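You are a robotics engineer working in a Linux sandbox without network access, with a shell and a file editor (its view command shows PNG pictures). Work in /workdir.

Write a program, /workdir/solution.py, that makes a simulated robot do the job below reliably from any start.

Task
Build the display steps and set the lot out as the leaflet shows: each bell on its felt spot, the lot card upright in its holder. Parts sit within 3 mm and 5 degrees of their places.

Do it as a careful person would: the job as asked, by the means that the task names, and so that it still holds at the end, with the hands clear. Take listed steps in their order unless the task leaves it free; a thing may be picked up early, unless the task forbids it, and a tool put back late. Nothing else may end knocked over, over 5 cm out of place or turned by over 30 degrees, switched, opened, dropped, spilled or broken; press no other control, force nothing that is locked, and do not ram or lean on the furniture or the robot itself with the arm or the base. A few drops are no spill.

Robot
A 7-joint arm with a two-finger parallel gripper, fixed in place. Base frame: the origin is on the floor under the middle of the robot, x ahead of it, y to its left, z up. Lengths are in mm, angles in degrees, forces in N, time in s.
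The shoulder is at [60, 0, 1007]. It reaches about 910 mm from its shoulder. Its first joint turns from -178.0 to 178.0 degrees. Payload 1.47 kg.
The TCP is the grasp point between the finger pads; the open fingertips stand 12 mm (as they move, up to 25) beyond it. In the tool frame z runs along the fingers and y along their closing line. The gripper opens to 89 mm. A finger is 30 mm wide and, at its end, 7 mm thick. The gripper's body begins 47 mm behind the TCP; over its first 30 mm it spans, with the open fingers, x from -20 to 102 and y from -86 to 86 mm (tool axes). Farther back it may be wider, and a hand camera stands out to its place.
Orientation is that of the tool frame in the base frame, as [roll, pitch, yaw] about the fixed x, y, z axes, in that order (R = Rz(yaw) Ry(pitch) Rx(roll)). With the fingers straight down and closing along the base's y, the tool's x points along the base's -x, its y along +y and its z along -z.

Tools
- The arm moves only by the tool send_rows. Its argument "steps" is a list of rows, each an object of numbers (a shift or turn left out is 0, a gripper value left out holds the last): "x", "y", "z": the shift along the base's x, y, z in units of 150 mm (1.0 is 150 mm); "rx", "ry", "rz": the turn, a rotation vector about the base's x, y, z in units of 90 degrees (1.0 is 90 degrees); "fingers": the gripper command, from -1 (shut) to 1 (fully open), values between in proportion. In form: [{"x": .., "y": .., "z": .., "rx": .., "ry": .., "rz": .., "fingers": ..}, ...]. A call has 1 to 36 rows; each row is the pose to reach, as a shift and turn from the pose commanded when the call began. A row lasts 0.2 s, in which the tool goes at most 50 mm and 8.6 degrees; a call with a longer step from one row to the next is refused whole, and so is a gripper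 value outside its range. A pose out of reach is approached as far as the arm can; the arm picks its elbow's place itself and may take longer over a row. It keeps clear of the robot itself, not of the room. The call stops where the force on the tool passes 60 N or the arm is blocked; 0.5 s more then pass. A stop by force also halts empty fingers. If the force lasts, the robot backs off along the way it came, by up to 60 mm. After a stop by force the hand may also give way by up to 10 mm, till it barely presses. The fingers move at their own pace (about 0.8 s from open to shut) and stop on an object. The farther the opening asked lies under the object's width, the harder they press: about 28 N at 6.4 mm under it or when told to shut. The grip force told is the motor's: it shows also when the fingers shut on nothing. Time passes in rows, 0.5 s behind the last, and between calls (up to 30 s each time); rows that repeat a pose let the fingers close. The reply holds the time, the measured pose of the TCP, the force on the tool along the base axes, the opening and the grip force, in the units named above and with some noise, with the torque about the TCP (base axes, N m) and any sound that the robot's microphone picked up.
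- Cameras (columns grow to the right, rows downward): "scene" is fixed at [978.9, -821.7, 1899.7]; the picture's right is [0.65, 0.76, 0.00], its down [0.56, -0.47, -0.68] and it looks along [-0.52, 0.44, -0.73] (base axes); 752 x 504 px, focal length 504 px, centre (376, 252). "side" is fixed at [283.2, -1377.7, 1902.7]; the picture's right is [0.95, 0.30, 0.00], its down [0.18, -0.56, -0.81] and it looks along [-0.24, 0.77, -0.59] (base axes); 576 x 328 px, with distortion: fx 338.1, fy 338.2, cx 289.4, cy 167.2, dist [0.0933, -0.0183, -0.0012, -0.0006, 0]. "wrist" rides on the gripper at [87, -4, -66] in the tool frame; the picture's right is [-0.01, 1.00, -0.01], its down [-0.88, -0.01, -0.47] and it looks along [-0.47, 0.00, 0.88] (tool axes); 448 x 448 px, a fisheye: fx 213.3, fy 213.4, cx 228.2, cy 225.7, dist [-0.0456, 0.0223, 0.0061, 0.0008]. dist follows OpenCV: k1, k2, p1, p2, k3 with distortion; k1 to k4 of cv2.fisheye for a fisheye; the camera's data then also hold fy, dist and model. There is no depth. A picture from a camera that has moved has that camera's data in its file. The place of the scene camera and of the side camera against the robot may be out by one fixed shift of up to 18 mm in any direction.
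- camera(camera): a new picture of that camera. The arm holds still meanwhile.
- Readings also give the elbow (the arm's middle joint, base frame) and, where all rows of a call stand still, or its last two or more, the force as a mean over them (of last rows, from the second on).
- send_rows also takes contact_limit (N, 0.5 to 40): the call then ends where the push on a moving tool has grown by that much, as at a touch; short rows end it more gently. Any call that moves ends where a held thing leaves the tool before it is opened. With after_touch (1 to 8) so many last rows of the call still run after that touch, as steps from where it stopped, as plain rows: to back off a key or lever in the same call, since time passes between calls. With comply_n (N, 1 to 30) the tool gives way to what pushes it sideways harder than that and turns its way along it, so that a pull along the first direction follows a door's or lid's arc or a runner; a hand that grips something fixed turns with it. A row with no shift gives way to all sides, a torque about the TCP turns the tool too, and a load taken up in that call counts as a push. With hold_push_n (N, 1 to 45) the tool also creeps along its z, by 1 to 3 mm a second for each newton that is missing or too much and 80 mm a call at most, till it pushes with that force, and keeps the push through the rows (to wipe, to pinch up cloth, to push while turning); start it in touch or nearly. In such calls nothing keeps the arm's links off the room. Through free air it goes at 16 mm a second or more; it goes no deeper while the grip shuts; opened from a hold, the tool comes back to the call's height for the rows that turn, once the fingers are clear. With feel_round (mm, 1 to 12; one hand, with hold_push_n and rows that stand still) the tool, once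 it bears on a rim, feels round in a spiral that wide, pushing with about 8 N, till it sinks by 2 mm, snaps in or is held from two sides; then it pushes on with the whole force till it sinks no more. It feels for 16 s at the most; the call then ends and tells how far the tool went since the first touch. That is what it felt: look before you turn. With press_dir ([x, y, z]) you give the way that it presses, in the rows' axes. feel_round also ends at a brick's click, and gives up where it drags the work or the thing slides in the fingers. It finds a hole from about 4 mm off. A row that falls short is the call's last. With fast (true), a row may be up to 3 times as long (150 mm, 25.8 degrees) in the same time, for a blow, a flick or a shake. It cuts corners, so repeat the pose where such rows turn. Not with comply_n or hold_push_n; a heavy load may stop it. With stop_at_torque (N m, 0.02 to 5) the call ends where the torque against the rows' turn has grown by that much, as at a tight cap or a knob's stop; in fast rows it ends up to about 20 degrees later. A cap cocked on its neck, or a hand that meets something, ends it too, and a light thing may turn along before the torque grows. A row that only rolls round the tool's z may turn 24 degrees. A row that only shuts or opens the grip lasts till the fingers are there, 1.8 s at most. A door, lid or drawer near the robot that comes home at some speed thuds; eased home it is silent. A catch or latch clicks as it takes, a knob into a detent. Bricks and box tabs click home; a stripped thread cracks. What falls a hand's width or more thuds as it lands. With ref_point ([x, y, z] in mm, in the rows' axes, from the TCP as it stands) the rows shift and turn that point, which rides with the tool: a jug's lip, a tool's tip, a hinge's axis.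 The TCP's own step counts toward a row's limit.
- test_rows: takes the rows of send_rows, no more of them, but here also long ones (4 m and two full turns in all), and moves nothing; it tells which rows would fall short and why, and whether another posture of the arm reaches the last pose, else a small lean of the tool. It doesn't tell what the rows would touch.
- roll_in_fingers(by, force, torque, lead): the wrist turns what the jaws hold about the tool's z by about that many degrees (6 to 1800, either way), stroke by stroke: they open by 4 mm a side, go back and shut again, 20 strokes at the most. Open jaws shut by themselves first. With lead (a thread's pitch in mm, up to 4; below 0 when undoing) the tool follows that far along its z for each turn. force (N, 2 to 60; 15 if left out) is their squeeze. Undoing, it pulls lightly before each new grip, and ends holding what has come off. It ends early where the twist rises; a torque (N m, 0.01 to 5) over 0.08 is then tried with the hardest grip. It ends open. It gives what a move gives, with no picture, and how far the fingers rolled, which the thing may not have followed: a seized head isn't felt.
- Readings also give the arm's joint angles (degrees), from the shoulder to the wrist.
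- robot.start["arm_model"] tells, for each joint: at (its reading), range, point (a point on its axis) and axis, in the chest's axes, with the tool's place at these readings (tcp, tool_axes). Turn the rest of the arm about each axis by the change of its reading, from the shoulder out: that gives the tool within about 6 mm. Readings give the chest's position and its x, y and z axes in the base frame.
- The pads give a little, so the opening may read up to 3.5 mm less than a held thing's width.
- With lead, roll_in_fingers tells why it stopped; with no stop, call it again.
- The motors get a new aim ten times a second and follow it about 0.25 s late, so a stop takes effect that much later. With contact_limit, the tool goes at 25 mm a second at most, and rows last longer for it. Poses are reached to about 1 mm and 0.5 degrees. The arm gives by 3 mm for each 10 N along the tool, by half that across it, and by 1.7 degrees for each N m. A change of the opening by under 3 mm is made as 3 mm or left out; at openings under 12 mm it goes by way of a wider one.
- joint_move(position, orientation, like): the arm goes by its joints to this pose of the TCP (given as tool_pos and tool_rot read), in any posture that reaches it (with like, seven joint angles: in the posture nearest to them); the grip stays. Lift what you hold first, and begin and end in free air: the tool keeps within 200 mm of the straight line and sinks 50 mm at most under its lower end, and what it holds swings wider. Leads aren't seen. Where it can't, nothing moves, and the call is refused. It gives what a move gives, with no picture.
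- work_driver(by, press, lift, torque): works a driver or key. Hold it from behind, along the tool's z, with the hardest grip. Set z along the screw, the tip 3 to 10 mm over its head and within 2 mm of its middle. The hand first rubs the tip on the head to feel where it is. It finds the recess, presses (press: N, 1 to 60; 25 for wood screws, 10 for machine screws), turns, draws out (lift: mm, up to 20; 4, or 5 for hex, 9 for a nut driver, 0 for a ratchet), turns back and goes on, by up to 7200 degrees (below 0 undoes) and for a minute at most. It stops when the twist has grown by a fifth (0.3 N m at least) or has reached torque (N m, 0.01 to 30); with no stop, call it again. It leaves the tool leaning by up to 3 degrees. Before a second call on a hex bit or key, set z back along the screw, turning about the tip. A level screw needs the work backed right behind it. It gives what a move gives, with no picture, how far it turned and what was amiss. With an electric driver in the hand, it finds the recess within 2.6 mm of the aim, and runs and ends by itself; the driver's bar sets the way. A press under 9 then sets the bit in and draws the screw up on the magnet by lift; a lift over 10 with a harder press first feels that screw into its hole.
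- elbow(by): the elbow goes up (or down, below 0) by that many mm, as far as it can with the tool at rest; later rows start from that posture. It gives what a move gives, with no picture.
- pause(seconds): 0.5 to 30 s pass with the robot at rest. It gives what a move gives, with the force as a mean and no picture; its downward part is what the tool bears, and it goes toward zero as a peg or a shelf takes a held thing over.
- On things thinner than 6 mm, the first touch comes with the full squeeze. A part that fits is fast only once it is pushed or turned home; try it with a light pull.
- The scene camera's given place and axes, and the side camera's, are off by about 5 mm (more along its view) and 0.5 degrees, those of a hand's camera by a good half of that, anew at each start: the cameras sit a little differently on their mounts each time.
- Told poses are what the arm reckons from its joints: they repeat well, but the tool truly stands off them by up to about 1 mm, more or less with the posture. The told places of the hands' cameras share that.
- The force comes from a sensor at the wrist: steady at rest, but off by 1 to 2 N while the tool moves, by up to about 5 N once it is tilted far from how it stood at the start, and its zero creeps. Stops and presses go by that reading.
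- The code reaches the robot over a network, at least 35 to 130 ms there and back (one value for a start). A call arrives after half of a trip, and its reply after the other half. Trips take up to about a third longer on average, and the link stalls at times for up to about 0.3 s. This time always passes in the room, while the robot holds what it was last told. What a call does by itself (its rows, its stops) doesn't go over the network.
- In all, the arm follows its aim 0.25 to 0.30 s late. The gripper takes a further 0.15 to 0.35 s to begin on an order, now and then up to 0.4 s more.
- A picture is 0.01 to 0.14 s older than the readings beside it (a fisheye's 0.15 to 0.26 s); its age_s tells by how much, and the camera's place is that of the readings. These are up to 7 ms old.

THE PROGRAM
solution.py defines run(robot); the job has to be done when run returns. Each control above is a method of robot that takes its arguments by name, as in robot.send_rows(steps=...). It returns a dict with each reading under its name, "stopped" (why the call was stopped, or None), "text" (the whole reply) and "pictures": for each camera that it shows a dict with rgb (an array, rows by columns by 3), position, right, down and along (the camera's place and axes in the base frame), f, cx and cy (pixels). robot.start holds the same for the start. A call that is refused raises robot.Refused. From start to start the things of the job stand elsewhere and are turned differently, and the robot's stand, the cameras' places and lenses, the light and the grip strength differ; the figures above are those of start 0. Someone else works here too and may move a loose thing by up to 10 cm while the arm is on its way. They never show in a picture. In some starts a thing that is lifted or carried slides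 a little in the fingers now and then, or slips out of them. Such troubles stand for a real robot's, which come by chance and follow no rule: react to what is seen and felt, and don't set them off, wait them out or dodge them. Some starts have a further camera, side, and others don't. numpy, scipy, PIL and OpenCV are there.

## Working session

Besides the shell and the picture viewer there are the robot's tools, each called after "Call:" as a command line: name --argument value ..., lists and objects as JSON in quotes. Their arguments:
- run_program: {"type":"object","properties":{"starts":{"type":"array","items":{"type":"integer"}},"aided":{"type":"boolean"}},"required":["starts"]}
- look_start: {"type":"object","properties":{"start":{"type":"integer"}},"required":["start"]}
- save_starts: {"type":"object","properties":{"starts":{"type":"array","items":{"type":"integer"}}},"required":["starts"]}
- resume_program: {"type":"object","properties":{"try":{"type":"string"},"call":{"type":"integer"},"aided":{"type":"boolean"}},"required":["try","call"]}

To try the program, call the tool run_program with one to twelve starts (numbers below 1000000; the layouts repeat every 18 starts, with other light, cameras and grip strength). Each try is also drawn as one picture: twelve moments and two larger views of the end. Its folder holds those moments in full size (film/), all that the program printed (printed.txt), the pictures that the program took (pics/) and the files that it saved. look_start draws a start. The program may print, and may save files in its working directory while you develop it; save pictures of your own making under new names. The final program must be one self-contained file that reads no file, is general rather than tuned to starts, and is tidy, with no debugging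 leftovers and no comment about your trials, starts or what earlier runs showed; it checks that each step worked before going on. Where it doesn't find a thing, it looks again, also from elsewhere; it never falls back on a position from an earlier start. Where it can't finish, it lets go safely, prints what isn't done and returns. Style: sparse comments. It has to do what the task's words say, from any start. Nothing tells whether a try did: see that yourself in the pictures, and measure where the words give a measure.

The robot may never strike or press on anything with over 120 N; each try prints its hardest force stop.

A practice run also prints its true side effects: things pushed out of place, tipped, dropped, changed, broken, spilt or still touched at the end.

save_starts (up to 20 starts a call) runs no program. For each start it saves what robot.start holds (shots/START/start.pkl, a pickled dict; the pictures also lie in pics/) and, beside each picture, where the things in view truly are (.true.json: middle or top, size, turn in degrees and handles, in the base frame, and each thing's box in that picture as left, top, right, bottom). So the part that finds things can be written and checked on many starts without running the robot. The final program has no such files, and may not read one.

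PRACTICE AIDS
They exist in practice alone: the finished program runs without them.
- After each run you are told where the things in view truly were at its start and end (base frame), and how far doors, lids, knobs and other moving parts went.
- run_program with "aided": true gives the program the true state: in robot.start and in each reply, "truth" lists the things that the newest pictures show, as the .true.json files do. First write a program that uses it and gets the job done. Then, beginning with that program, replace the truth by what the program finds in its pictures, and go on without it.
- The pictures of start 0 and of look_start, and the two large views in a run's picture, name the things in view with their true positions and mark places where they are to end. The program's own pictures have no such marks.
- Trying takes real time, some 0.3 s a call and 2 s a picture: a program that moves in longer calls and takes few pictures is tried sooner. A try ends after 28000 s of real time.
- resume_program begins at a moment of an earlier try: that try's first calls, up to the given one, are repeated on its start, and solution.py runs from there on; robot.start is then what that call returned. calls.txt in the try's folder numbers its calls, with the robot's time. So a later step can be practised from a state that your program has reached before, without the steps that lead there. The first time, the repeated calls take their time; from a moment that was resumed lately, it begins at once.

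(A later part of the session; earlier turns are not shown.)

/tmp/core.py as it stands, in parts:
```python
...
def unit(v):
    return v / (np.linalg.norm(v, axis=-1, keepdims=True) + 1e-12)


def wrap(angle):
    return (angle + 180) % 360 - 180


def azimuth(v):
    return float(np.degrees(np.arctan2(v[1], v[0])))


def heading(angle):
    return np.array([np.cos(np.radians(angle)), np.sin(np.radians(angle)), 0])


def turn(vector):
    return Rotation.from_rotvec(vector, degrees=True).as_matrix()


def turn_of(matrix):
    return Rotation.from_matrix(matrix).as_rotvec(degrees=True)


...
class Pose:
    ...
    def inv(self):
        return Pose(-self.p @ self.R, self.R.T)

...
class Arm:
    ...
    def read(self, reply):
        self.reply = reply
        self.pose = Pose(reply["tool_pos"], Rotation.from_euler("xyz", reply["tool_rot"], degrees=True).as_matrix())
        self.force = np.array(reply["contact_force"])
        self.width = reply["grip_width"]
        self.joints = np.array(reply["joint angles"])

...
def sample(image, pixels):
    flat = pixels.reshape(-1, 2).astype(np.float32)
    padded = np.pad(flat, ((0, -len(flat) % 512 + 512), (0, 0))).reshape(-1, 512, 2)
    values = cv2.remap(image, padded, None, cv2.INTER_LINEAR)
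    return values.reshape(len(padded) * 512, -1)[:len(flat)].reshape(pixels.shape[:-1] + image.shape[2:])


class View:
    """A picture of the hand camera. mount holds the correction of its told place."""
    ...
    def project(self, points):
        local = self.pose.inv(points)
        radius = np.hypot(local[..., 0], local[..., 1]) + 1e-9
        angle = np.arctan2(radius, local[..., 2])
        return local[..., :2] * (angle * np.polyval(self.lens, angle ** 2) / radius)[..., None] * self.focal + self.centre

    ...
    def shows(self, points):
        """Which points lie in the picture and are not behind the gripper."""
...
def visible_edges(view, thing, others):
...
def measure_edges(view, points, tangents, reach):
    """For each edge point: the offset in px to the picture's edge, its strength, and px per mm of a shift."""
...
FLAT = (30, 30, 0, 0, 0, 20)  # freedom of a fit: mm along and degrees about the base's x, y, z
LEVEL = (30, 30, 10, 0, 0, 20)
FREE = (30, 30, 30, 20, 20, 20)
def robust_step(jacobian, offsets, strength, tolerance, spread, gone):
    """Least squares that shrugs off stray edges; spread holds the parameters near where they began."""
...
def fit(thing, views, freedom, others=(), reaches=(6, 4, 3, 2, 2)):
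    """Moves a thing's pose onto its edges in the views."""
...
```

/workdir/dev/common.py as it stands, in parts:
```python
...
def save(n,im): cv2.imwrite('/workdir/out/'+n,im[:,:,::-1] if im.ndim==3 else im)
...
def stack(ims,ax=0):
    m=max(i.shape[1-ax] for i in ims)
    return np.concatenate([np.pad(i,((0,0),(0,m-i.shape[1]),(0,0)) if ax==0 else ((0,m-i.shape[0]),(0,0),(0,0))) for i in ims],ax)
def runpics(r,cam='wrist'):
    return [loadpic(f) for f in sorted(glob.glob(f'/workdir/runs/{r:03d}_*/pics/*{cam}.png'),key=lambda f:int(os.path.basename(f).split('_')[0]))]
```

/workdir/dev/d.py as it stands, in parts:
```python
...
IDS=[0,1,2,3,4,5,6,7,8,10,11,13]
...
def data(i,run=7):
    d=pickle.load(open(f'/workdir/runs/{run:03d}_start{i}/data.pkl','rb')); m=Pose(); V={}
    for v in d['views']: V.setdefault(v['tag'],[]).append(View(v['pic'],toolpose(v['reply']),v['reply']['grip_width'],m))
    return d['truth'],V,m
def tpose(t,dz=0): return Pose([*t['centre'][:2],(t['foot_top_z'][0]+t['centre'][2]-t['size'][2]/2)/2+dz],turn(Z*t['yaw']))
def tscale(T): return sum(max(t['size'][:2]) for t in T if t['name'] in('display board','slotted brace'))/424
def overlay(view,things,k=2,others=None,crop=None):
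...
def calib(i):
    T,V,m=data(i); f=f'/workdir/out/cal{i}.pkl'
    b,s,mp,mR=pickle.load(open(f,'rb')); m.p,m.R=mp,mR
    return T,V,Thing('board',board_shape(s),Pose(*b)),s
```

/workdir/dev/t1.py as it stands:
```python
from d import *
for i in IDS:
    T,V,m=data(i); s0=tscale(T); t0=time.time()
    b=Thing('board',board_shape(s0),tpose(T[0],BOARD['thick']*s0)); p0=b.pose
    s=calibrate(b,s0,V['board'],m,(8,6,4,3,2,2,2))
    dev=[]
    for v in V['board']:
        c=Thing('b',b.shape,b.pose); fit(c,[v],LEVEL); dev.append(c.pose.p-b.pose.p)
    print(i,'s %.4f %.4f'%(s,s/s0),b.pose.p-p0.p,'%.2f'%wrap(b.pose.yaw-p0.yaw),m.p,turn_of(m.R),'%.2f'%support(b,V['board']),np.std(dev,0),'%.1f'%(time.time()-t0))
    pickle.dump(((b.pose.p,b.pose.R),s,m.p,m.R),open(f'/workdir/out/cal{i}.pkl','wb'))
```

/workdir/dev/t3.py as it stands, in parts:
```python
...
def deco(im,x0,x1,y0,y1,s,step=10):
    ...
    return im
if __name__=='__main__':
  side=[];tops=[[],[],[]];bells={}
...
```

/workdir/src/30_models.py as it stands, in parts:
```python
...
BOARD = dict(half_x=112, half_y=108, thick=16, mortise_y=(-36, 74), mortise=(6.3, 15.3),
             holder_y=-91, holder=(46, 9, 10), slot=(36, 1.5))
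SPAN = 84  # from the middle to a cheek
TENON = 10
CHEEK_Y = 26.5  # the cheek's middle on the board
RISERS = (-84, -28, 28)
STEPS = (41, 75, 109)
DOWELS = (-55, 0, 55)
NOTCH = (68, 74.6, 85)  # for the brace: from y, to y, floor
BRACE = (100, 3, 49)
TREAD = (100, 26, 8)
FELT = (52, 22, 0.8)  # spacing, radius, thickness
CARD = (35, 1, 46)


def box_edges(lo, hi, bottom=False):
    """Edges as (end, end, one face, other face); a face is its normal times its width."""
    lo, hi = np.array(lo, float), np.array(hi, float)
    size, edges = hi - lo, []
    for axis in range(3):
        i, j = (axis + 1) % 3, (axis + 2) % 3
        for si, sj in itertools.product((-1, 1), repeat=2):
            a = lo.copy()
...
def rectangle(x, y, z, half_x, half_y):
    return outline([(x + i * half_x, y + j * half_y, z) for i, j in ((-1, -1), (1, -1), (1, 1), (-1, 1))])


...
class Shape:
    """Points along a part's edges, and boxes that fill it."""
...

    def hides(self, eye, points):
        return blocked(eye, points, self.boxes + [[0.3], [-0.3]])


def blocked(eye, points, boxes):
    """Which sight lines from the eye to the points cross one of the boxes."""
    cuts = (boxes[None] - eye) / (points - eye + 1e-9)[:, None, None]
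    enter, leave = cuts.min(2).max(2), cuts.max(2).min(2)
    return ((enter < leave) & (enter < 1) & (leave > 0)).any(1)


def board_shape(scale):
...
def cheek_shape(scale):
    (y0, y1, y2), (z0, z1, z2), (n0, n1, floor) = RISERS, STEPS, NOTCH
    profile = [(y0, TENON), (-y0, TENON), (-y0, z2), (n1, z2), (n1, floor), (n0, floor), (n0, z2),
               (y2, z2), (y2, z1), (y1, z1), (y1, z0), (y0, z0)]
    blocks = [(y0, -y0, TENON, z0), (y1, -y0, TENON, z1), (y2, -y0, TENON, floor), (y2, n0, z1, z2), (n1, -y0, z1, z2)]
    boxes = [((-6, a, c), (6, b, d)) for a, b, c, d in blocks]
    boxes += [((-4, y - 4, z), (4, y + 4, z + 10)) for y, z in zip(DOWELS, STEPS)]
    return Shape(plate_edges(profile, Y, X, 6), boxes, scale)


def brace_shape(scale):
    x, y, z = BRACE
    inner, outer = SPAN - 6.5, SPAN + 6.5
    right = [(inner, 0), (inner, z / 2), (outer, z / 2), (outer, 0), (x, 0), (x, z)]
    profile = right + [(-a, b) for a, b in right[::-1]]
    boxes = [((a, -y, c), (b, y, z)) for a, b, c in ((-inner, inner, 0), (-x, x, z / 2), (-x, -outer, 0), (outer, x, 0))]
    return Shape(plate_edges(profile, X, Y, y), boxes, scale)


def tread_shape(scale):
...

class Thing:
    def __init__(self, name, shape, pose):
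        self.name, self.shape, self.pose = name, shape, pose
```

View /workdir/out/a.png

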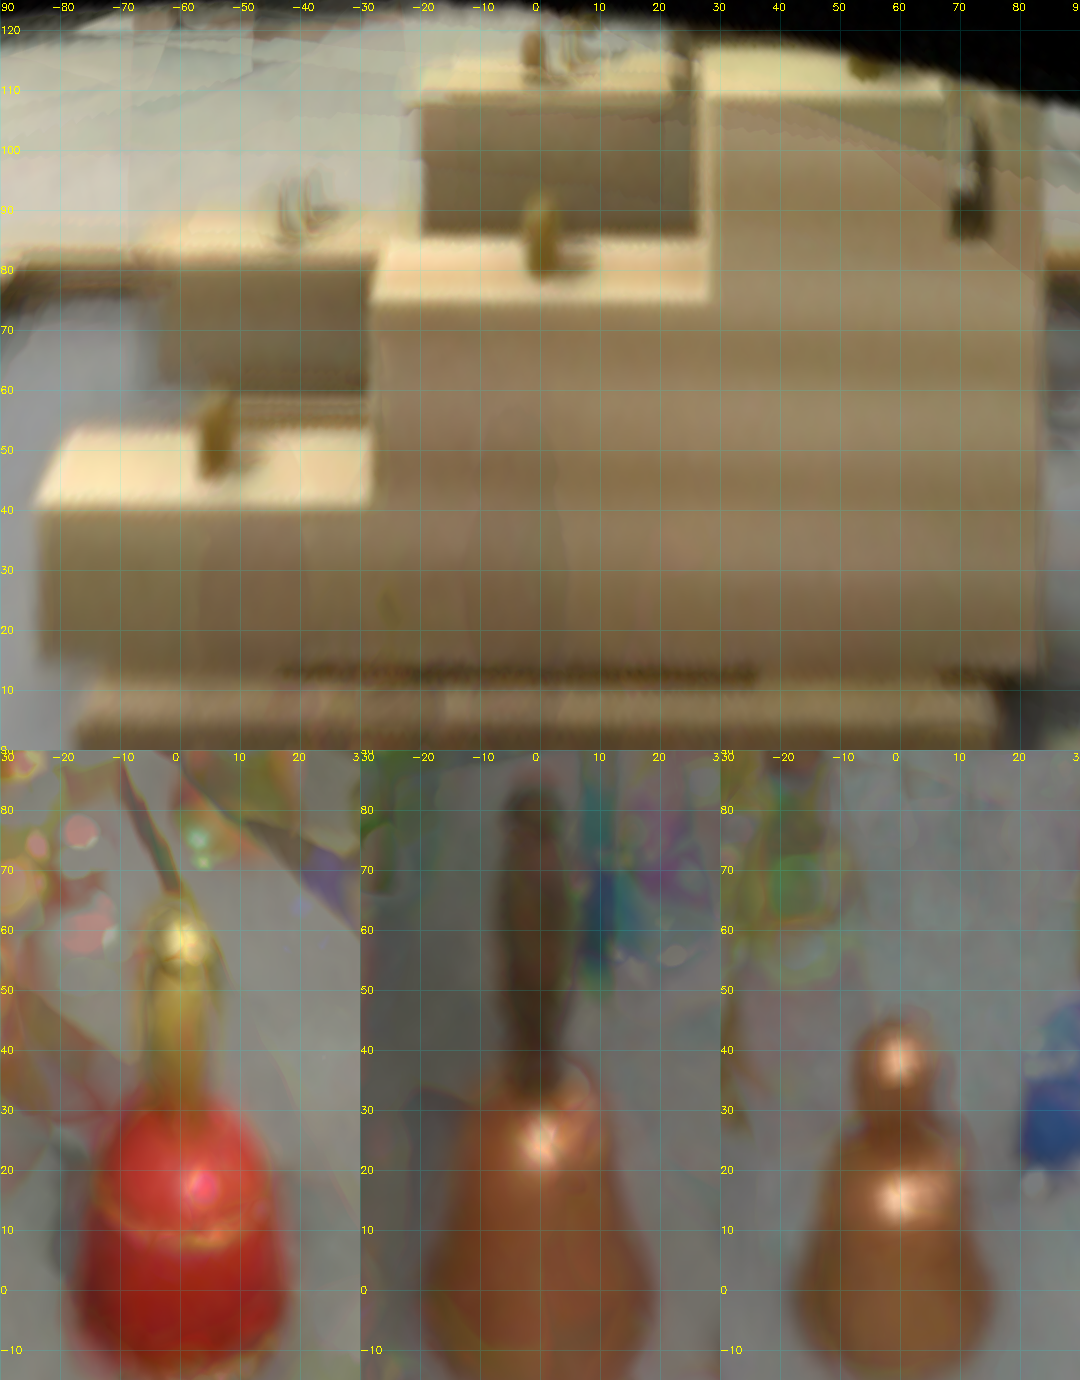

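```bash
cd /workdir; python3 - <<'E'
p='src/30_models.py'; s=open(p).read()
s=s.replace("TENON = 10","TENON = 11").replace("CHEEK_Y = 26.5","CHEEK_Y = 22").replace("(41, 75, 109)","(39, 73, 107)").replace("(-55, 0, 55)","(-56, 0, 56)").replace("(68, 74.6, 85)","(68.6, 75.2, 83)").replace("z + 10))","z + 12))")
s=s.replace("inner, outer = SPAN - 6.5, SPAN + 6.5","inner, outer = SPAN - 6.6, SPAN + 6.8").replace("FELT = (52, 22, 0.8)","FELT = (52, 21.7, 0.7)")
s=s.replace('''CARD = (35, 1, 46)
''','''CARD = (35, 1, 46)
BELLS = dict(  # outlines as (height, radius)
    knob=((0, 16.5), (3, 15), (10, 12.5), (18, 11), (24, 7), (27, 4.5), (31, 4.5), (34, 6.5), (40, 6.5), (44, 3.5)),
    enamel=((0, 17.5), (4, 17), (16, 15), (24, 12), (30, 6), (31, 4.5), (55, 5), (60, 5.5), (63, 3.5)),
    tall=((0, 19.5), (2, 19), (6, 16.5), (14, 14), (24, 12), (30, 10), (34, 5), (36, 4), (42, 4), (55, 5.8), (68, 6),
          (75, 4.5), (80, 5), (84, 3)))
# Leaflet: origin at the middle of its plan, x to the right, y up the sheet.
SHEET = (-298, 122, -46, 251)
PLAN = 0.333  # the plan's scale
''')
s=s.replace('''def blocked(eye''','''class Bell:
    """A body of revolution; its edges are its outline as seen from the eye."""

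    def __init__(self, kind, scale):
        self.kind = kind
        self.heights, self.radii = np.array(BELLS[kind], float).T * scale
        rim, top, waist = self.radii[0], self.heights[-1], self.heights[self.radii > 8 * scale].max()
        self.boxes = np.array([((-r, -r, 0), (r, r, z)) for r, z in ((0.8 * rim, 8), (0.6 * rim, waist), (5, top))])

    def seen_from(self, eye, focal):
        z, r = np.r_[0, self.heights, self.heights[-1]], np.r_[0, self.radii, 0]
        dz, dr = np.diff(z), np.diff(r)
        outward = np.array([heading(a) for a in np.arange(0, 360, 7.5)])
        facing = dz[:, None] * (outward @ eye - r[:-1, None]) > (dr * (eye[2] - z[:-1]))[:, None]
        convex = dr[:-1] * dz[1:] > dz[:-1] * dr[1:]
        ring, spoke = np.nonzero((facing[:-1] != facing[1:]) & convex[:, None])
        keep = (self.radii[ring] > 9) | (spoke % 2 == 0)
        ring, spoke = ring[keep], spoke[keep]
        points = [outward[spoke] * self.radii[ring, None] + Z * self.heights[ring, None]]
        tangents = [np.cross(Z, outward[spoke])]
        height = np.arange(1.1, z[-1], 2.5)
        part = np.searchsorted(z, height) - 1
        radius, flare = np.interp(height, z, r), dr[part] / dz[part]
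        cosine = (radius + flare * (eye[2] - height)) / (np.hypot(*eye[:2]) + 1e-9)
        height, radius, flare, cosine = (a[np.abs(cosine) < 1, None] for a in (height, radius, flare, cosine))
        for side in (-90, 90):
            out = cosine * heading(azimuth(eye)) + np.sqrt(1 - cosine ** 2) * heading(azimuth(eye) + side)
            points.append(out * radius + Z * height)
            tangents.append(unit(np.cross(out - Z * flare, eye - points[-1])))
        return np.vstack(points), np.vstack(tangents)

    def hides(self, eye, points):
        probes = points[:, None] + unit(eye - points)[:, None] * np.arange(4, 90, 4.0)[:, None]
        radius = np.interp(probes[..., 2], self.heights, self.radii, left=0, right=0)
        return (np.hypot(probes[..., 0], probes[..., 1]) < radius - 0.3).any(1)


def blocked(eye''')
s=s.replace('''class Thing:''','''def leaflet_shape(plan_only=False):
    x0, x1, y0, y1 = SHEET
    edges = rectangle(0, 0, 0, BOARD["half_x"] * PLAN, BOARD["half_y"] * PLAN) * 3
    if not plan_only:
        edges += rectangle((x0 + x1) / 2, (y0 + y1) / 2, 0, (x1 - x0) / 2, (y1 - y0) / 2)
    return Shape(edges, [((x0, y0, -3), (x1, y1, 0))], 1.0, spacing=4.0)


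class Thing:''')
open(p,'w').write(s)
E
cat > src/50_search.py <<'E'
# ---------------------------------------------------------------- finding things

def edge_field(image):
    """The direction of edges as a doubled angle; its length tells how clear they are."""
    log = np.log(image + 25)
    grey = log.mean(2, keepdims=True)
    channels = np.concatenate([grey, 1.8 * (log - grey)], 2)
    gy, gx = np.gradient(channels, axis=(0, 1))
    tensor = np.stack([(gx * gx - gy * gy).sum(2), (2 * gx * gy).sum(2), (gx * gx + gy * gy).sum(2)], 2)
    return tensor[..., :2] / (0.5 * tensor[..., 2:] + 0.5 * cv2.dilate(tensor[..., 2], None)[..., None] + 0.03 ** 2)


def shade_field(image):
    """How much brighter or darker than its surroundings each place is."""
    grey = np.log(image.mean(2) + 15)
    return np.tanh(2 * (grey - cv2.GaussianBlur(grey, (0, 0), 14)))[..., None]


class Map:
    """Views laid on level planes around a place; what truly lies at a plane's height agrees in all of them."""

    def __init__(self, views, centre, half, cell):
        self.views, self.cell = views, cell
        self.corner = np.r_[np.asarray(centre)[:2] - half, 0]
        self.size = int(2 * half / cell / 4) * 4

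    def images(self, height):
        steps = (np.arange(self.size // 4) * 4 + 1.5) * self.cell
        points = self.corner + Z * height + X * steps[:, None] + Y * steps[:, None, None]
        for view in self.views:
            seen = cv2.erode(view.shows(points).astype(np.float32), None)
            pixels, seen = (cv2.resize(a, (self.size, self.size)) for a in (view.project(points), seen))
            yield sample(view.smooth, pixels), seen[..., None]

    def field(self, height, kind):
        total, count = 0, 0
        for image, seen in self.images(height):
            total, count = total + kind(image) * seen, count + seen
        return (total / np.maximum(count, min(1.5, len(self.views)))).astype(np.float32)

    def agreement(self, height):
        fields = [edge_field(image) * seen for image, seen in self.images(height)]
        return sum((a * b).mean() for a, b in itertools.combinations(fields, 2))

    def match(self, base, points, weights, kind, yaws):
        """The best score and yaw at each place, for marks whose weights(yaw) are compared with a field."""
        levels = np.round(points[:, 2] / 3)
        fields = {k: self.field(base + points[levels == k, 2].mean(), kind) for k in set(levels)}
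        best, best_yaw = np.full((2, self.size, self.size), -9.0)
        for yaw in yaws:
            cells = np.round(points @ turn(Z * yaw).T / self.cell).astype(int)[:, 1::-1]
            middle, marks, score = np.abs(cells).max(0), weights(yaw) / len(points), 0
            for level, field in fields.items():
                kernel = np.zeros((*(2 * middle + 1), field.shape[2]), np.float32)
                np.add.at(kernel, tuple((cells + middle)[levels == level].T), marks[levels == level])
                for image, part in zip(cv2.split(field), cv2.split(kernel)):
                    score = score + cv2.filter2D(image, -1, part, borderType=cv2.BORDER_CONSTANT)
            best_yaw[score > best] = yaw
            best = np.maximum(best, score)
        return best, best_yaw

    def peaks(self, score, yaws, base, count, apart):
        rows, columns = np.nonzero(score == ndimage.maximum_filter(score, int(2 * apart / self.cell) + 1))
        order = np.argsort(-score[rows, columns])[:count]
        return [Pose(self.corner + (c * self.cell, r * self.cell, base), turn(Z * yaws[r, c]))
                for r, c in zip(rows[order], columns[order])]

    def candidates(self, shape, base, yaws, count, apart=20):
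        """Likely poses of an upright shape, by its level edges."""
        points, tangents = shape.level_edges()

        def weights(yaw):
            doubled = 2 * (np.arctan2(tangents[:, 1], tangents[:, 0]) + np.radians(yaw + 90))
            return np.c_[np.cos(doubled), np.sin(doubled)]

        return self.peaks(*self.match(base, points, weights, edge_field, yaws), base, count, apart)


def find(name, shape, area, base, yaws, count, others=(), freedom=LEVEL):
    """Fitted candidates with their support, the best first."""
    found = []
    for pose in area.candidates(shape, base, yaws, count):
        thing = Thing(name, shape, pose)
        thing.support = fit(thing, area.views, freedom, others, (4, 3, 2, 2))
        found.append(thing)
    return sorted(found, key=lambda thing: -thing.support)


def distinct(things, apart):
    kept = []
    for thing in things:
        if all(np.linalg.norm((thing.pose.p - other.pose.p)[:2]) > apart for other in kept):
            kept.append(thing)
    return kept


def work_height(views, centre):
    """The height at which the views agree best."""
    eye = np.mean([view.pose.p[2] for view in views])
    coarse = max(eye - np.geomspace(250, 800, 45), key=lambda z: Map(views, centre, eye - z, (eye - z) / 75).agreement(z))
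    return max(coarse + np.arange(-15, 16, 3), key=Map(views, centre, 400, 3).agreement)


def find_leaflet(views, centre, table):
    """Finds the sheet by the two dark pictures on the white of its lowest row."""
    slope = Pose(R=turn(X * 60))
    grid = np.array([(x, y, 0) for x in range(-276, 101, 6) for y in (-26, -13, 0, 13, 26)], float)
    dark = (np.abs(grid[:, 0]) < 34) | ((np.abs(grid[:, 0] + 188) < 22) & (grid[:, 1] < 5))
    light = (np.abs(grid[:, 0]) > 41) & (np.abs(grid[:, 0] + 188) > 42)
    weights = (light * np.where(np.abs(grid[:, 0]) < 70, 2, 0.6) - 2 * dark)[:, None]
    area, base = Map(views, centre, 700, 4), table - slope(Y * SHEET[2])[2]
    scores = area.match(base, slope(grid), lambda yaw: weights, shade_field, np.arange(0, 360, 3))
    found = []
    for pose in area.peaks(*scores, base, 4, 40):
        leaflet = Thing("leaflet", leaflet_shape(), pose @ slope)
        fit(leaflet, views, FLAT, (), (8, 6, 4))
        leaflet.support = fit(leaflet, views, (10, 10, 3, 2, 2, 5), (), (4, 3, 2))
        found.append(leaflet)
    return max(found, key=lambda thing: thing.support)


E
python3 - <<'E'
p='/workdir/src/30_models.py'; s=open(p).read()
s=s.replace('''    def hides(self, eye, points):
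        return blocked''','''    def level_edges(self):
        keep = (np.abs(self.tangents[:, 2]) < 0.1) & (np.maximum(self.faces[0][:, 2], self.faces[1][:, 2]) > 0)
        return self.points[keep], self.tangents[keep]

    def hides(self, eye, points):
        return blocked''')
s=s.replace('''    def hides(self, eye, points):
        probes''','''    def level_edges(self):
        top = self.heights[-1]
        rings = [(z, np.interp(z, self.heights, self.radii)) for z in (1, 12, 20, top - 12, top - 4)]
        marks = [(heading(a) * r + Z * z, heading(a + 90)) for z, r in rings for a in range(0, 360, 6 if z < 5 else 15)]
        return np.array(marks).transpose(1, 0, 2)

    def hides(self, eye, points):
        probes''')
s=s.replace("self.name, self.shape, self.pose = name, shape, pose","self.name, self.shape, self.pose = name, shape, pose\n        self.support = 0.0")
open(p,'w').write(s)
E
cat > dev/t4.py <<'E'
from d import *
def rep(found,T,name,sym=360):
    o=[]
    for f in found:
        ts=[t for t in T if name in t['name']]
        if not ts: o.append('%.2f@%s'%(f.support,f.pose.p.round())); continue
        t=min(ts,key=lambda t:np.linalg.norm(tpose(t).p[:2]-f.pose.p[:2])); e=np.linalg.norm(tpose(t).p[:2]-f.pose.p[:2]); a=abs((f.pose.yaw-t['yaw']+sym/2)%sym-sym/2)
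        o.append(('%.2f' if e<5 and a<3 else '(%.2f)')%f.support)
    return name+' '+' '.join(o)
if __name__=='__main__':
  for i in IDS:
    T,V,m=data(i); t0=time.time(); vs=V['over']; c=np.mean([v.pose.p for v in vs],0)
    z=work_height(vs,c); t1=time.time()
    f=find('board',board_shape(.96),Map(vs,c,550,3.5),z+8,np.arange(0,360,3),3); t2=time.time()
    o=[rep(f,T,'board')]
    T,V,b,s=calib(i); vs=V['over']; B=b.pose.p
    A=Map(vs,B,600,2.5)
    o.append(rep(find('t',tread_shape(s),A,B[2]-2*s,np.arange(0,180,2),5),T,'tread',180))
    o.append(rep(find('t',cheek_shape(s),A,B[2]-10*s,np.arange(0,360,3),5),T,'cheek')); t3=time.time()
    l=find_leaflet(vs+V['leaf'],B,B[2]-16*s);t4=time.time()
    print(i,'%.0f'%(z-B[2]),*o,'leaf %.2f'%l.support,(l.pose.p-B).round(),'%.1f %.1f'%(l.pose.yaw,l.pose.tilt),np.diff([t0,t1,t2,t3,t4]).round(1))
    pickle.dump((l.pose.p,l.pose.R),open(f'/workdir/out/leaf{i}.pkl','wb'))
E
cd dev; python3 t4.py
```

```text
0 -5 board (0.58) (0.39) (0.38) tread 0.77 0.69 0.67 (0.54) (0.48) cheek (0.60) (0.44) (0.39) (0.39) (0.33) leaf 0.56 [283.  83.  26.] -33.9 61.2 [1.1 1.7 9.5 2.7]
1 -1 board 0.70 (0.47) (0.47) tread 0.74 0.72 0.70 (0.52) (0.46) cheek 0.66 0.60 (0.49) (0.49) (0.38) leaf 0.66 [319.   8.  29.] -45.3 62.9 [0.9 1.7 9.5 2.6]
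2 -5 board 0.81 (0.50) (0.48) tread 0.78 0.77 0.74 (0.55) (0.53) cheek 0.82 0.70 (0.47) (0.44) (0.34) leaf 0.71 [271.  11.  26.] -51.6 62.9 [0.9 1.6 8.6 2.7]
3 -9 board (0.65) (0.56) (0.43) tread 0.74 0.73 0.72 (0.55) (0.53) cheek 0.73 0.69 (0.54) (0.50) (0.29) leaf 0.70 [208.  88.  27.] -40.3 62.3 [ 0.9  1.7 10.5  2.6]
4 1 board (0.67) (0.50) (0.43) tread 0.76 0.75 0.73 (0.52) (0.50) cheek 0.77 0.70 (0.47) (0.45) (0.37) leaf 0.63 [273. -19.  26.] -57.0 62.3 [0.9 1.7 9.2 2.7]
5 -2 board (0.53) (0.51) (0.49) tread 0.74 0.70 0.67 (0.48) (0.47) cheek 0.78 0.74 (0.51) (0.45) (0.28) leaf 0.61 [209.  70.  25.] -62.0 62.7 [1.  1.7 9.6 2.8]
6 -10 board 0.67 (0.59) (0.55) tread 0.74 0.70 0.69 (0.55) (0.52) cheek 0.75 0.71 (0.53) (0.47) (0.43) leaf 0.64 [263. 163.  26.] -29.4 63.3 [ 1.   1.7 10.9  2.6]
7 -8 board (0.65) (0.40) (0.39) tread 0.76 0.75 0.72 (0.52) (0.50) cheek 0.70 0.67 (0.53) (0.40) (0.37) leaf 0.68 [288.  66.  27.] -50.4 63.0 [ 1.   1.7 11.3  2.8]
8 1 board (0.64) (0.55) (0.50) tread 0.56 0.56 (0.55) 0.55 (0.48) cheek 0.56 (0.52) (0.47) (0.39) (0.39) leaf 0.57 [231. 145.  24.] 134.0 60.0 [1.  1.8 9.7 2.7]
10 1 board 0.77 (0.52) (0.49) tread 0.76 0.71 0.71 (0.52) (0.49) cheek 0.66 0.62 (0.46) (0.46) (0.35) leaf 0.62 [303.  73.  26.] -54.9 63.3 [1.  1.7 9.5 2.8]
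11 -5 board (0.58) (0.56) (0.55) tread 0.77 0.74 0.72 (0.54) (0.48) cheek 0.78 0.73 (0.46) (0.45) (0.42) leaf 0.67 [226. 194.  27.] -33.2 64.5 [1.  1.7 9.3 2.6]
13 -5 board (0.55) (0.51) (0.47) tread 0.71 0.70 0.69 (0.51) (0.45) cheek 0.80 0.71 (0.43) (0.42) (0.37) leaf 0.65 [246. 158.  24.] -46.6 63.6 [0.9 1.7 9.8 2.9]
```

```bash
cd /workdir/dev; cat > t5.py <<'E'
from d import *
ims=[]
for i in (0,8,11):
    T,V,b,s=calib(i)
    th=[b]+[Thing(k,globals()[k+'_shape'](s),tpose(t)) for t in T for k in ('cheek','tread') if k in t['name']]
    th.append(Thing('l',leaflet_shape(),Pose(*pickle.load(open(f'/workdir/out/leaf{i}.pkl','rb')))))
    ims+=[overlay(v,th[-1:],1.4)[:520] for v in (V['over'][0],V['over'][1],V['leaf'][0])]
save('a.png',grid(ims,3))
E
python3 t5.py
```

```text
(no output)
```

View /workdir/out/a.png

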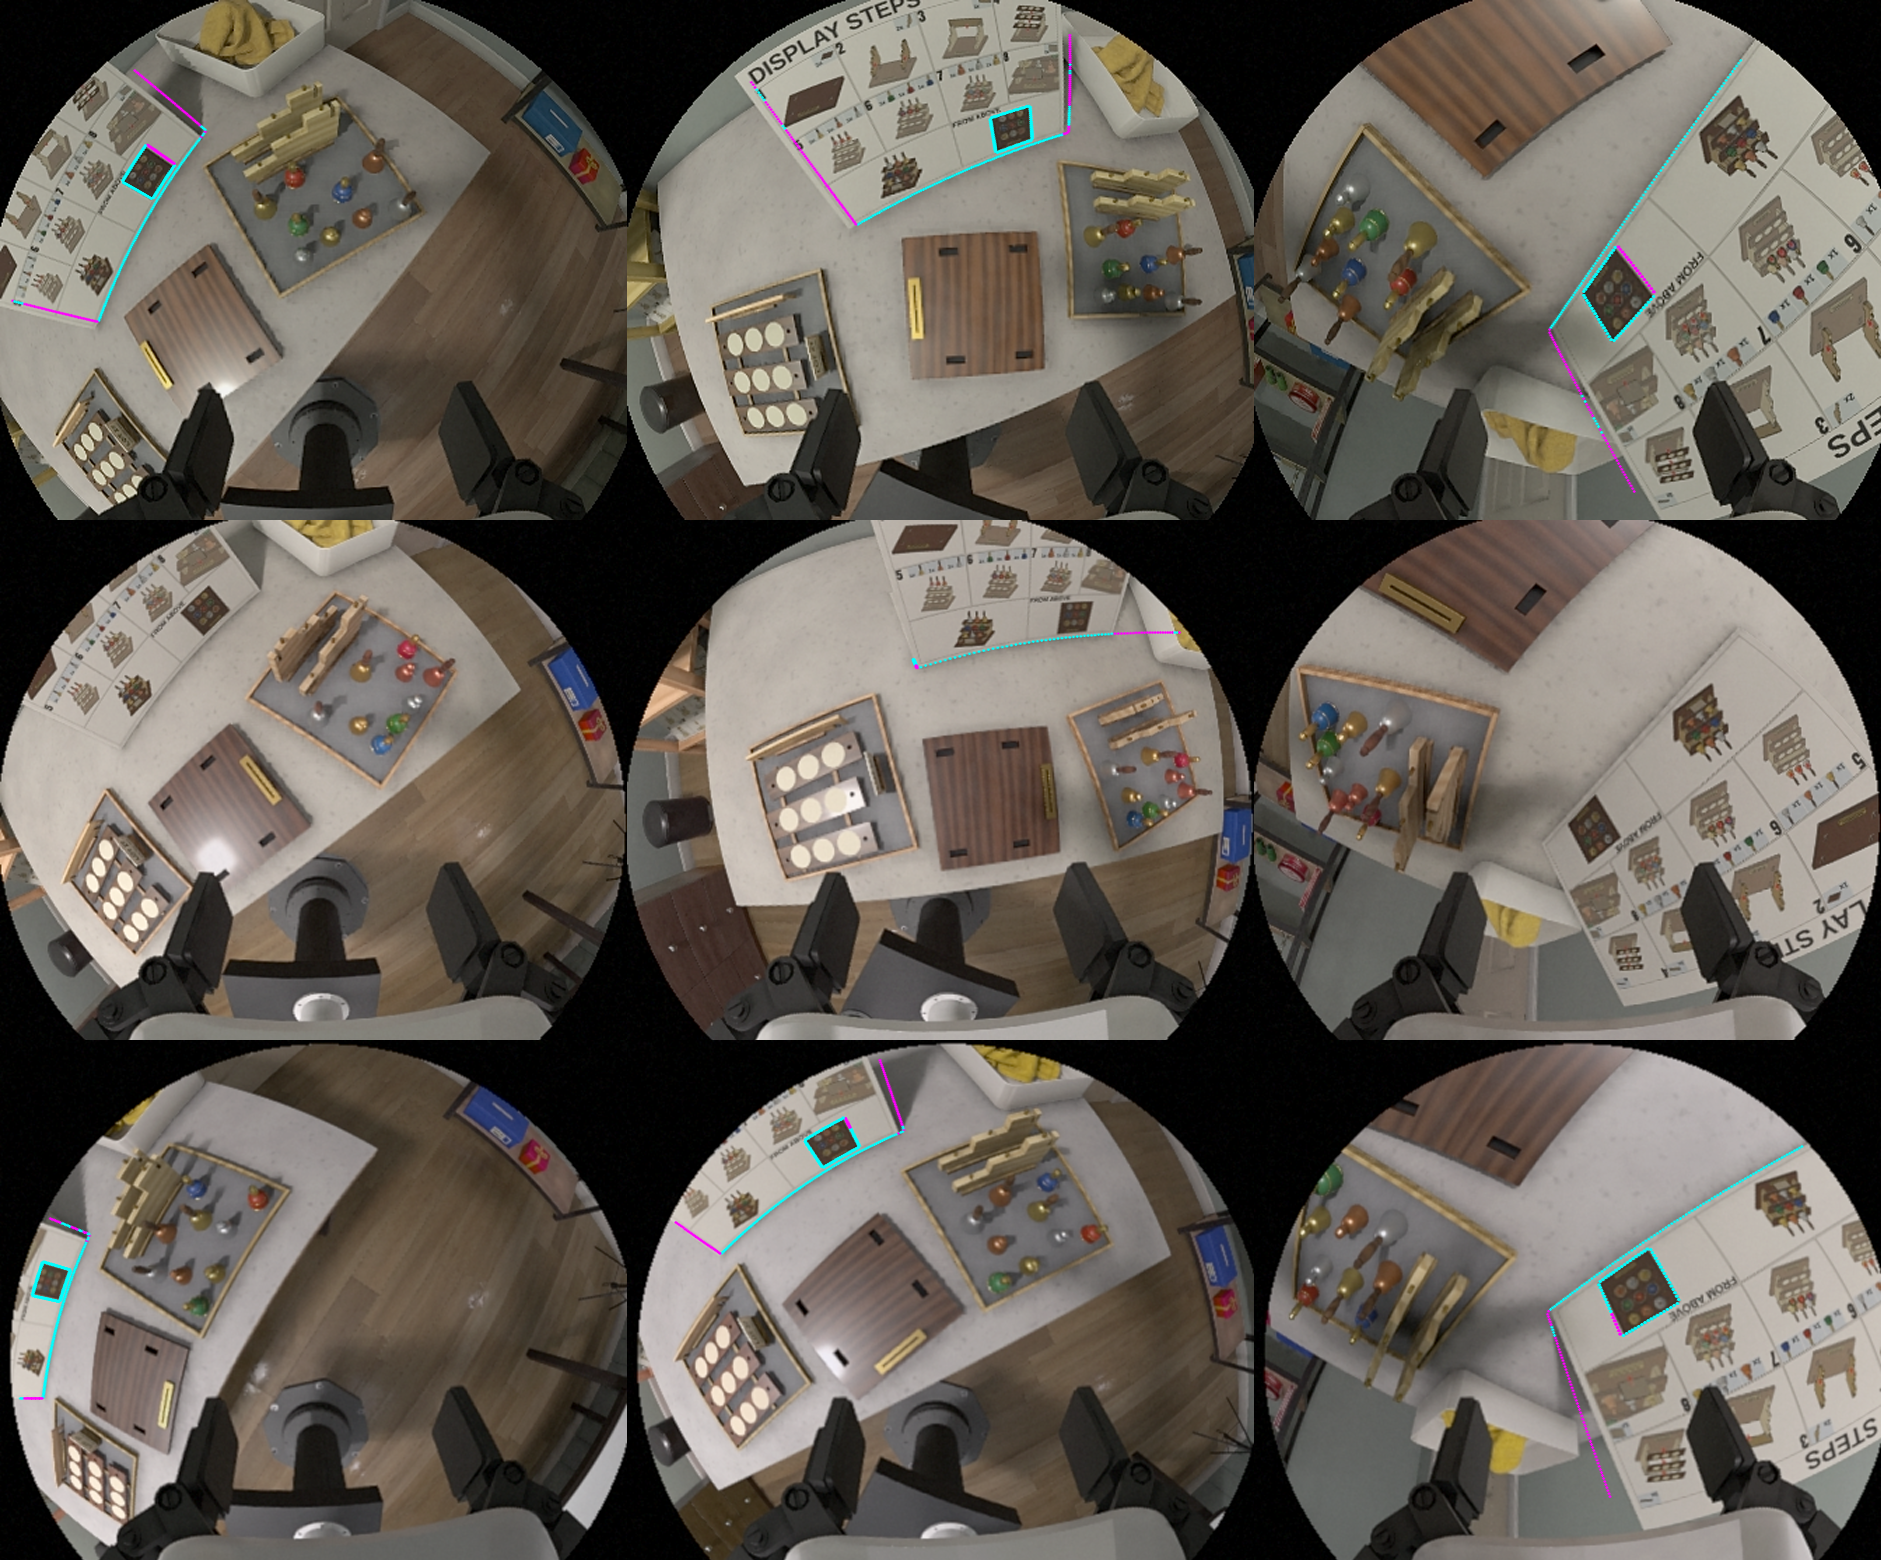

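```bash
cd /workdir/dev; cat > t6.py <<'E'
from d import *
for i in IDS:
  out=[]
  for free in (0,1):
    T,V,b,s=calib(i); views=V['board']+V['over']+V['over2']+V['leaf']+V['bell']+V['tread']; mount=views[0].mount
    spread = np.r_[30, 30, 30, 1, 1, 20, 0.1, 5, 5, 5, 1, 1, 1, np.array([.02,3,3,.02])*free]; gone=np.r_[np.zeros(7), mount.p, turn_of(mount.R),np.zeros(4)]
    for reach in (4,3,2,2,2):
        rows=[]
        for view in views:
            points, tangents = visible_edges(view, b, ())
            offsets, strength, gain = measure_edges(view, points, tangents, reach)
            px=view.project(points); al=unit(view.project(points+tangents*.1)-px); n=al[:,::-1]*[1,-1]; r=px-view.centre
            arm, eye = points - b.pose.p, view.pose
            rows.append(np.c_[gain, np.radians(np.cross(arm, gain)), (arm * gain).sum(1), -gain @ eye.R,-np.radians(np.cross(points - eye.p, gain)) @ eye.R,(r*n).sum(1),n,(r*n).sum(1)*(r*r).sum(1)/view.focal[0]**2, offsets, strength])
        rows=np.vstack(rows); step=robust_step(rows[:,:17],rows[:,17],rows[:,18],reach/2.5,spread,gone); gone+=step
        s*=1+step[6]; b.pose,b.shape=Pose(b.pose.p + step[:3], turn(step[3:6]) @ b.pose.R), board_shape(s)
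        mount.p, mount.R = mount(step[7:10]), mount.R @ turn(step[10:13])
        for v in views: v.focal*=1+step[13]; v.centre+=step[14:16]; v.lens[3]+=step[16]
    out.append('med %.3f s %.4f dyaw %.2f tilt %s dp %s'%(np.median(np.abs(rows[rows[:,18]>.5,17])),s/tscale(T),wrap(b.pose.yaw-T[0]['yaw']),gone[3:5],(b.pose.p-tpose(T[0],16*s).p).round(1)))
  print(i,*out,gone[13:]*[100,1,1,100])
E
python3 t6.py
```

```text
0 med 0.198 s 0.9973 dyaw 0.15 tilt [-0.2  -0.13] dp [-0.6 -0.2  0.2] med 0.179 s 0.9977 dyaw 0.17 tilt [-0.22 -0.1 ] dp [-0.6 -0.2 -0. ] [ 0.35  1.33 -0.09 -0.07]
1 med 0.184 s 0.9994 dyaw -0.10 tilt [-0.05 -0.02] dp [-0.3 -0.1 -0.6] med 0.181 s 0.9994 dyaw -0.11 tilt [-0.05 -0.02] dp [-0.3 -0.1 -0.6] [ 0.04  0.19  0.31 -0.06]
2 med 0.192 s 0.9969 dyaw -0.55 tilt [-0.02  0.1 ] dp [-0.5 -1.1 -0. ] med 0.187 s 0.9973 dyaw -0.55 tilt [-0.05  0.14] dp [-0.4 -1.1 -0. ] [-0.04 -0.89  0.8   0.07]
3 med 0.159 s 0.9987 dyaw -0.26 tilt [-0.03 -0.07] dp [-0.3  0.4 -0.4] med 0.150 s 0.9990 dyaw -0.25 tilt [-0.03 -0.06] dp [-0.3  0.4 -0.6] [ 0.21  0.8  -0.05 -0.09]
4 med 0.161 s 0.9997 dyaw 0.01 tilt [-0.03  0.08] dp [ 0.1  0.4 -0.2] med 0.160 s 0.9997 dyaw 0.01 tilt [-0.04  0.07] dp [ 0.1  0.4 -0.1] [-0.14 -0.11  0.33  0.04]
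5 med 0.202 s 0.9990 dyaw -0.20 tilt [ 0.06 -0.04] dp [ 0.3  0.9 -0.5] med 0.198 s 0.9993 dyaw -0.21 tilt [ 0.04 -0.01] dp [ 0.4  0.9 -0.7] [ 0.12 -1.14 -0.28  0.  ]
6 med 0.156 s 0.9985 dyaw -0.42 tilt [0.15 0.03] dp [ 0.4  0.8 -0.3] med 0.155 s 0.9985 dyaw -0.40 tilt [0.15 0.04] dp [ 0.5  0.8 -0.4] [ 0.15  0.82  0.39 -0.1 ]
7 med 0.158 s 0.9989 dyaw 0.30 tilt [-0.01 -0.  ] dp [ 0.2 -0.4 -0.6] med 0.158 s 0.9986 dyaw 0.29 tilt [-0.01 -0.02] dp [ 0.2 -0.5 -0.6] [-0.01 -0.36 -0.59 -0.02]
8 med 0.218 s 1.0015 dyaw -0.12 tilt [0.06 0.14] dp [-0.8  1.1 -1.7] med 0.196 s 1.0011 dyaw -0.16 tilt [0.05 0.18] dp [-0.8  1.1 -2. ] [ 0.24 -2.75 -0.1  -0.08]
10 med 0.163 s 0.9979 dyaw 0.54 tilt [-0.11 -0.05] dp [-0.3  0.4 -0.2] med 0.158 s 0.9981 dyaw 0.55 tilt [-0.11 -0.05] dp [-0.3  0.4 -0.3] [ 0.23  0.45 -0.05 -0.13]
11 med 0.145 s 0.9989 dyaw 0.19 tilt [-0.09  0.01] dp [-0.  -0.5  0.4] med 0.145 s 0.9989 dyaw 0.20 tilt [-0.09  0.01] dp [-0.  -0.5  0.5] [-0.02  0.31  0.31 -0.03]
13 med 0.169 s 1.0004 dyaw -0.30 tilt [-0.01 -0.02] dp [-0.1  0.3 -0.1] med 0.166 s 1.0003 dyaw -0.31 tilt [ 0.   -0.02] dp [-0.2  0.3 -0.1] [-0.1  -1.44 -0.31  0.04]
```

```bash
cd /workdir/dev; sed -i "s/s=calibrate(b,s0,V\['board'\],/s=calibrate(b,s0,V['board']+V['over']+V['leaf'],/" t1.py; python3 t1.py | cut -c1-110; cat > t7.py <<'E'
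from d import *
from t3 import plane,deco
T,V,b,s=calib(0); m=V['over'][0].mount; hand=V['over'][0].tool.inv@V['over'][0].told
vs=[]
for p in runpics(5)[1:9]:
    v=View(p,None,89,m); v.tool=v.told@hand.inv; vs.append(v)
l=Thing('l',leaflet_shape(True),Pose(*pickle.load(open('/workdir/out/leaf0.pkl','rb'))))
print(fit(l,vs,FREE,(),(8,6,4,3,2,2)),l.pose.p-b.pose.p+Z*16*s,l.pose.yaw,l.pose.tilt)
import scipy.optimize as so
def tex(x,k=1):
    P=l.pose@Pose(Z*x[0],turn([x[1],x[2],0])); o=[]
    a,c=np.meshgrid(-310+(np.arange(445*k)+.5)/k,265-(np.arange(325*k)+.5)/k); W=P(a[...,None]*X+c[...,None]*Y)
    for v in vs:
        im=sample(v.rgb,v.project(W)); im/=cv2.GaussianBlur(im,(0,0),25*k).mean(2,keepdims=True)+1; im[~v.shows(W)]=np.nan; o.append(im)
    return np.array(o)
r=so.minimize(lambda x:np.nanmean(np.nanstd(tex(x)[:,20:-20,20:-20],0)),[0,0,0],method='Nelder-Mead',options=dict(initial_simplex=np.r_[np.zeros((1,3)),np.eye(3)],maxfev=40)); print(r.x,(l.pose@Pose(Z*r.x[0],turn([*r.x[1:],0]))).tilt)
save('a.png',deco(np.clip(np.nan_to_num(np.nanmedian(tex(r.x,3),0)),0,1.5),-310,135,-60,265,3,20))
E
python3 -W ignore t7.py
```

```text
0 s 0.9752 1.0011 [-0.58 -0.37 -0.12] 0.15 [-1.54  0.47 -2.13] [-0.49 -0.19  0.52] 0.89 [0.2  0.19 0.22] 0.4
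1 s 0.9489 0.9983 [-0.33 -0.18 -0.55] -0.13 [ 0.85 -0.79  0.73] [-0.26 -0.16 -0.3 ] 0.87 [0.16 0.07 0.16] 0.4
2 s 0.9519 0.9966 [-0.51 -1.1   0.  ] -0.57 [-0.05  0.22 -5.32] [ 0.11 -0.01 -0.01] 0.87 [0.26 0.11 0.22] 0.4
3 s 0.9266 0.9997 [-0.32  0.38 -0.55] -0.24 [-1.67  2.11 -2.15] [-0.37  0.29 -0.28] 0.89 [0.11 0.2  0.12] 0.4
4 s 0.9535 1.0007 [ 0.07  0.4  -0.27] 0.01 [2.38 2.46 5.26] [ 0.03  0.38 -0.06] 0.89 [0.08 0.09 0.23] 0.4
5 s 0.9903 0.9997 [ 0.34  0.89 -0.66] -0.20 [-1.26  4.1   6.91] [-0.43  0.05  0.11] 0.85 [0.14 0.15 0.27] 0.4
6 s 0.9377 0.9989 [ 0.41  0.85 -0.43] -0.44 [-2.19  0.73  1.25] [-0.24  0.16  0.15] 0.88 [0.14 0.11 0.2 ] 0.4
7 s 0.9228 0.9981 [ 0.24 -0.48 -0.64] 0.32 [ 3.24  2.55 -2.84] [-0.42 -0.09  0.03] 0.86 [0.09 0.09 0.07] 0.4
8 s 0.9991 1.0038 [-0.95  1.11 -1.92] -0.14 [-0.2  -1.61  0.13] [-0.19  0.4   0.18] 0.87 [0.36 0.36 0.24] 0.4
10 s 0.9765 0.9977 [-0.23  0.34 -0.22] 0.56 [ 0.77 -0.55 -1.43] [-0.15 -0.17 -0.06] 0.89 [0.18 0.21 0.2 ] 0.4
11 s 0.9945 0.9992 [-0.03 -0.61  0.4 ] 0.19 [-2.76  0.47 -0.27] [-0.2  -0.09 -0.14] 0.89 [0.1  0.13 0.16] 0.4
13 s 0.9807 0.9996 [-0.13  0.27 -0.08] -0.29 [ 1.36  2.09 -0.25] [-0.2  0.3 -0.2] 0.87 [0.11 0.11 0.14] 0.4
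0.6920621658376691 [283.64  80.99  42.31] -31.94189074854855 63.5224395867669
[ 1.5  -3.17 -3.08] 60.28238833582797
```

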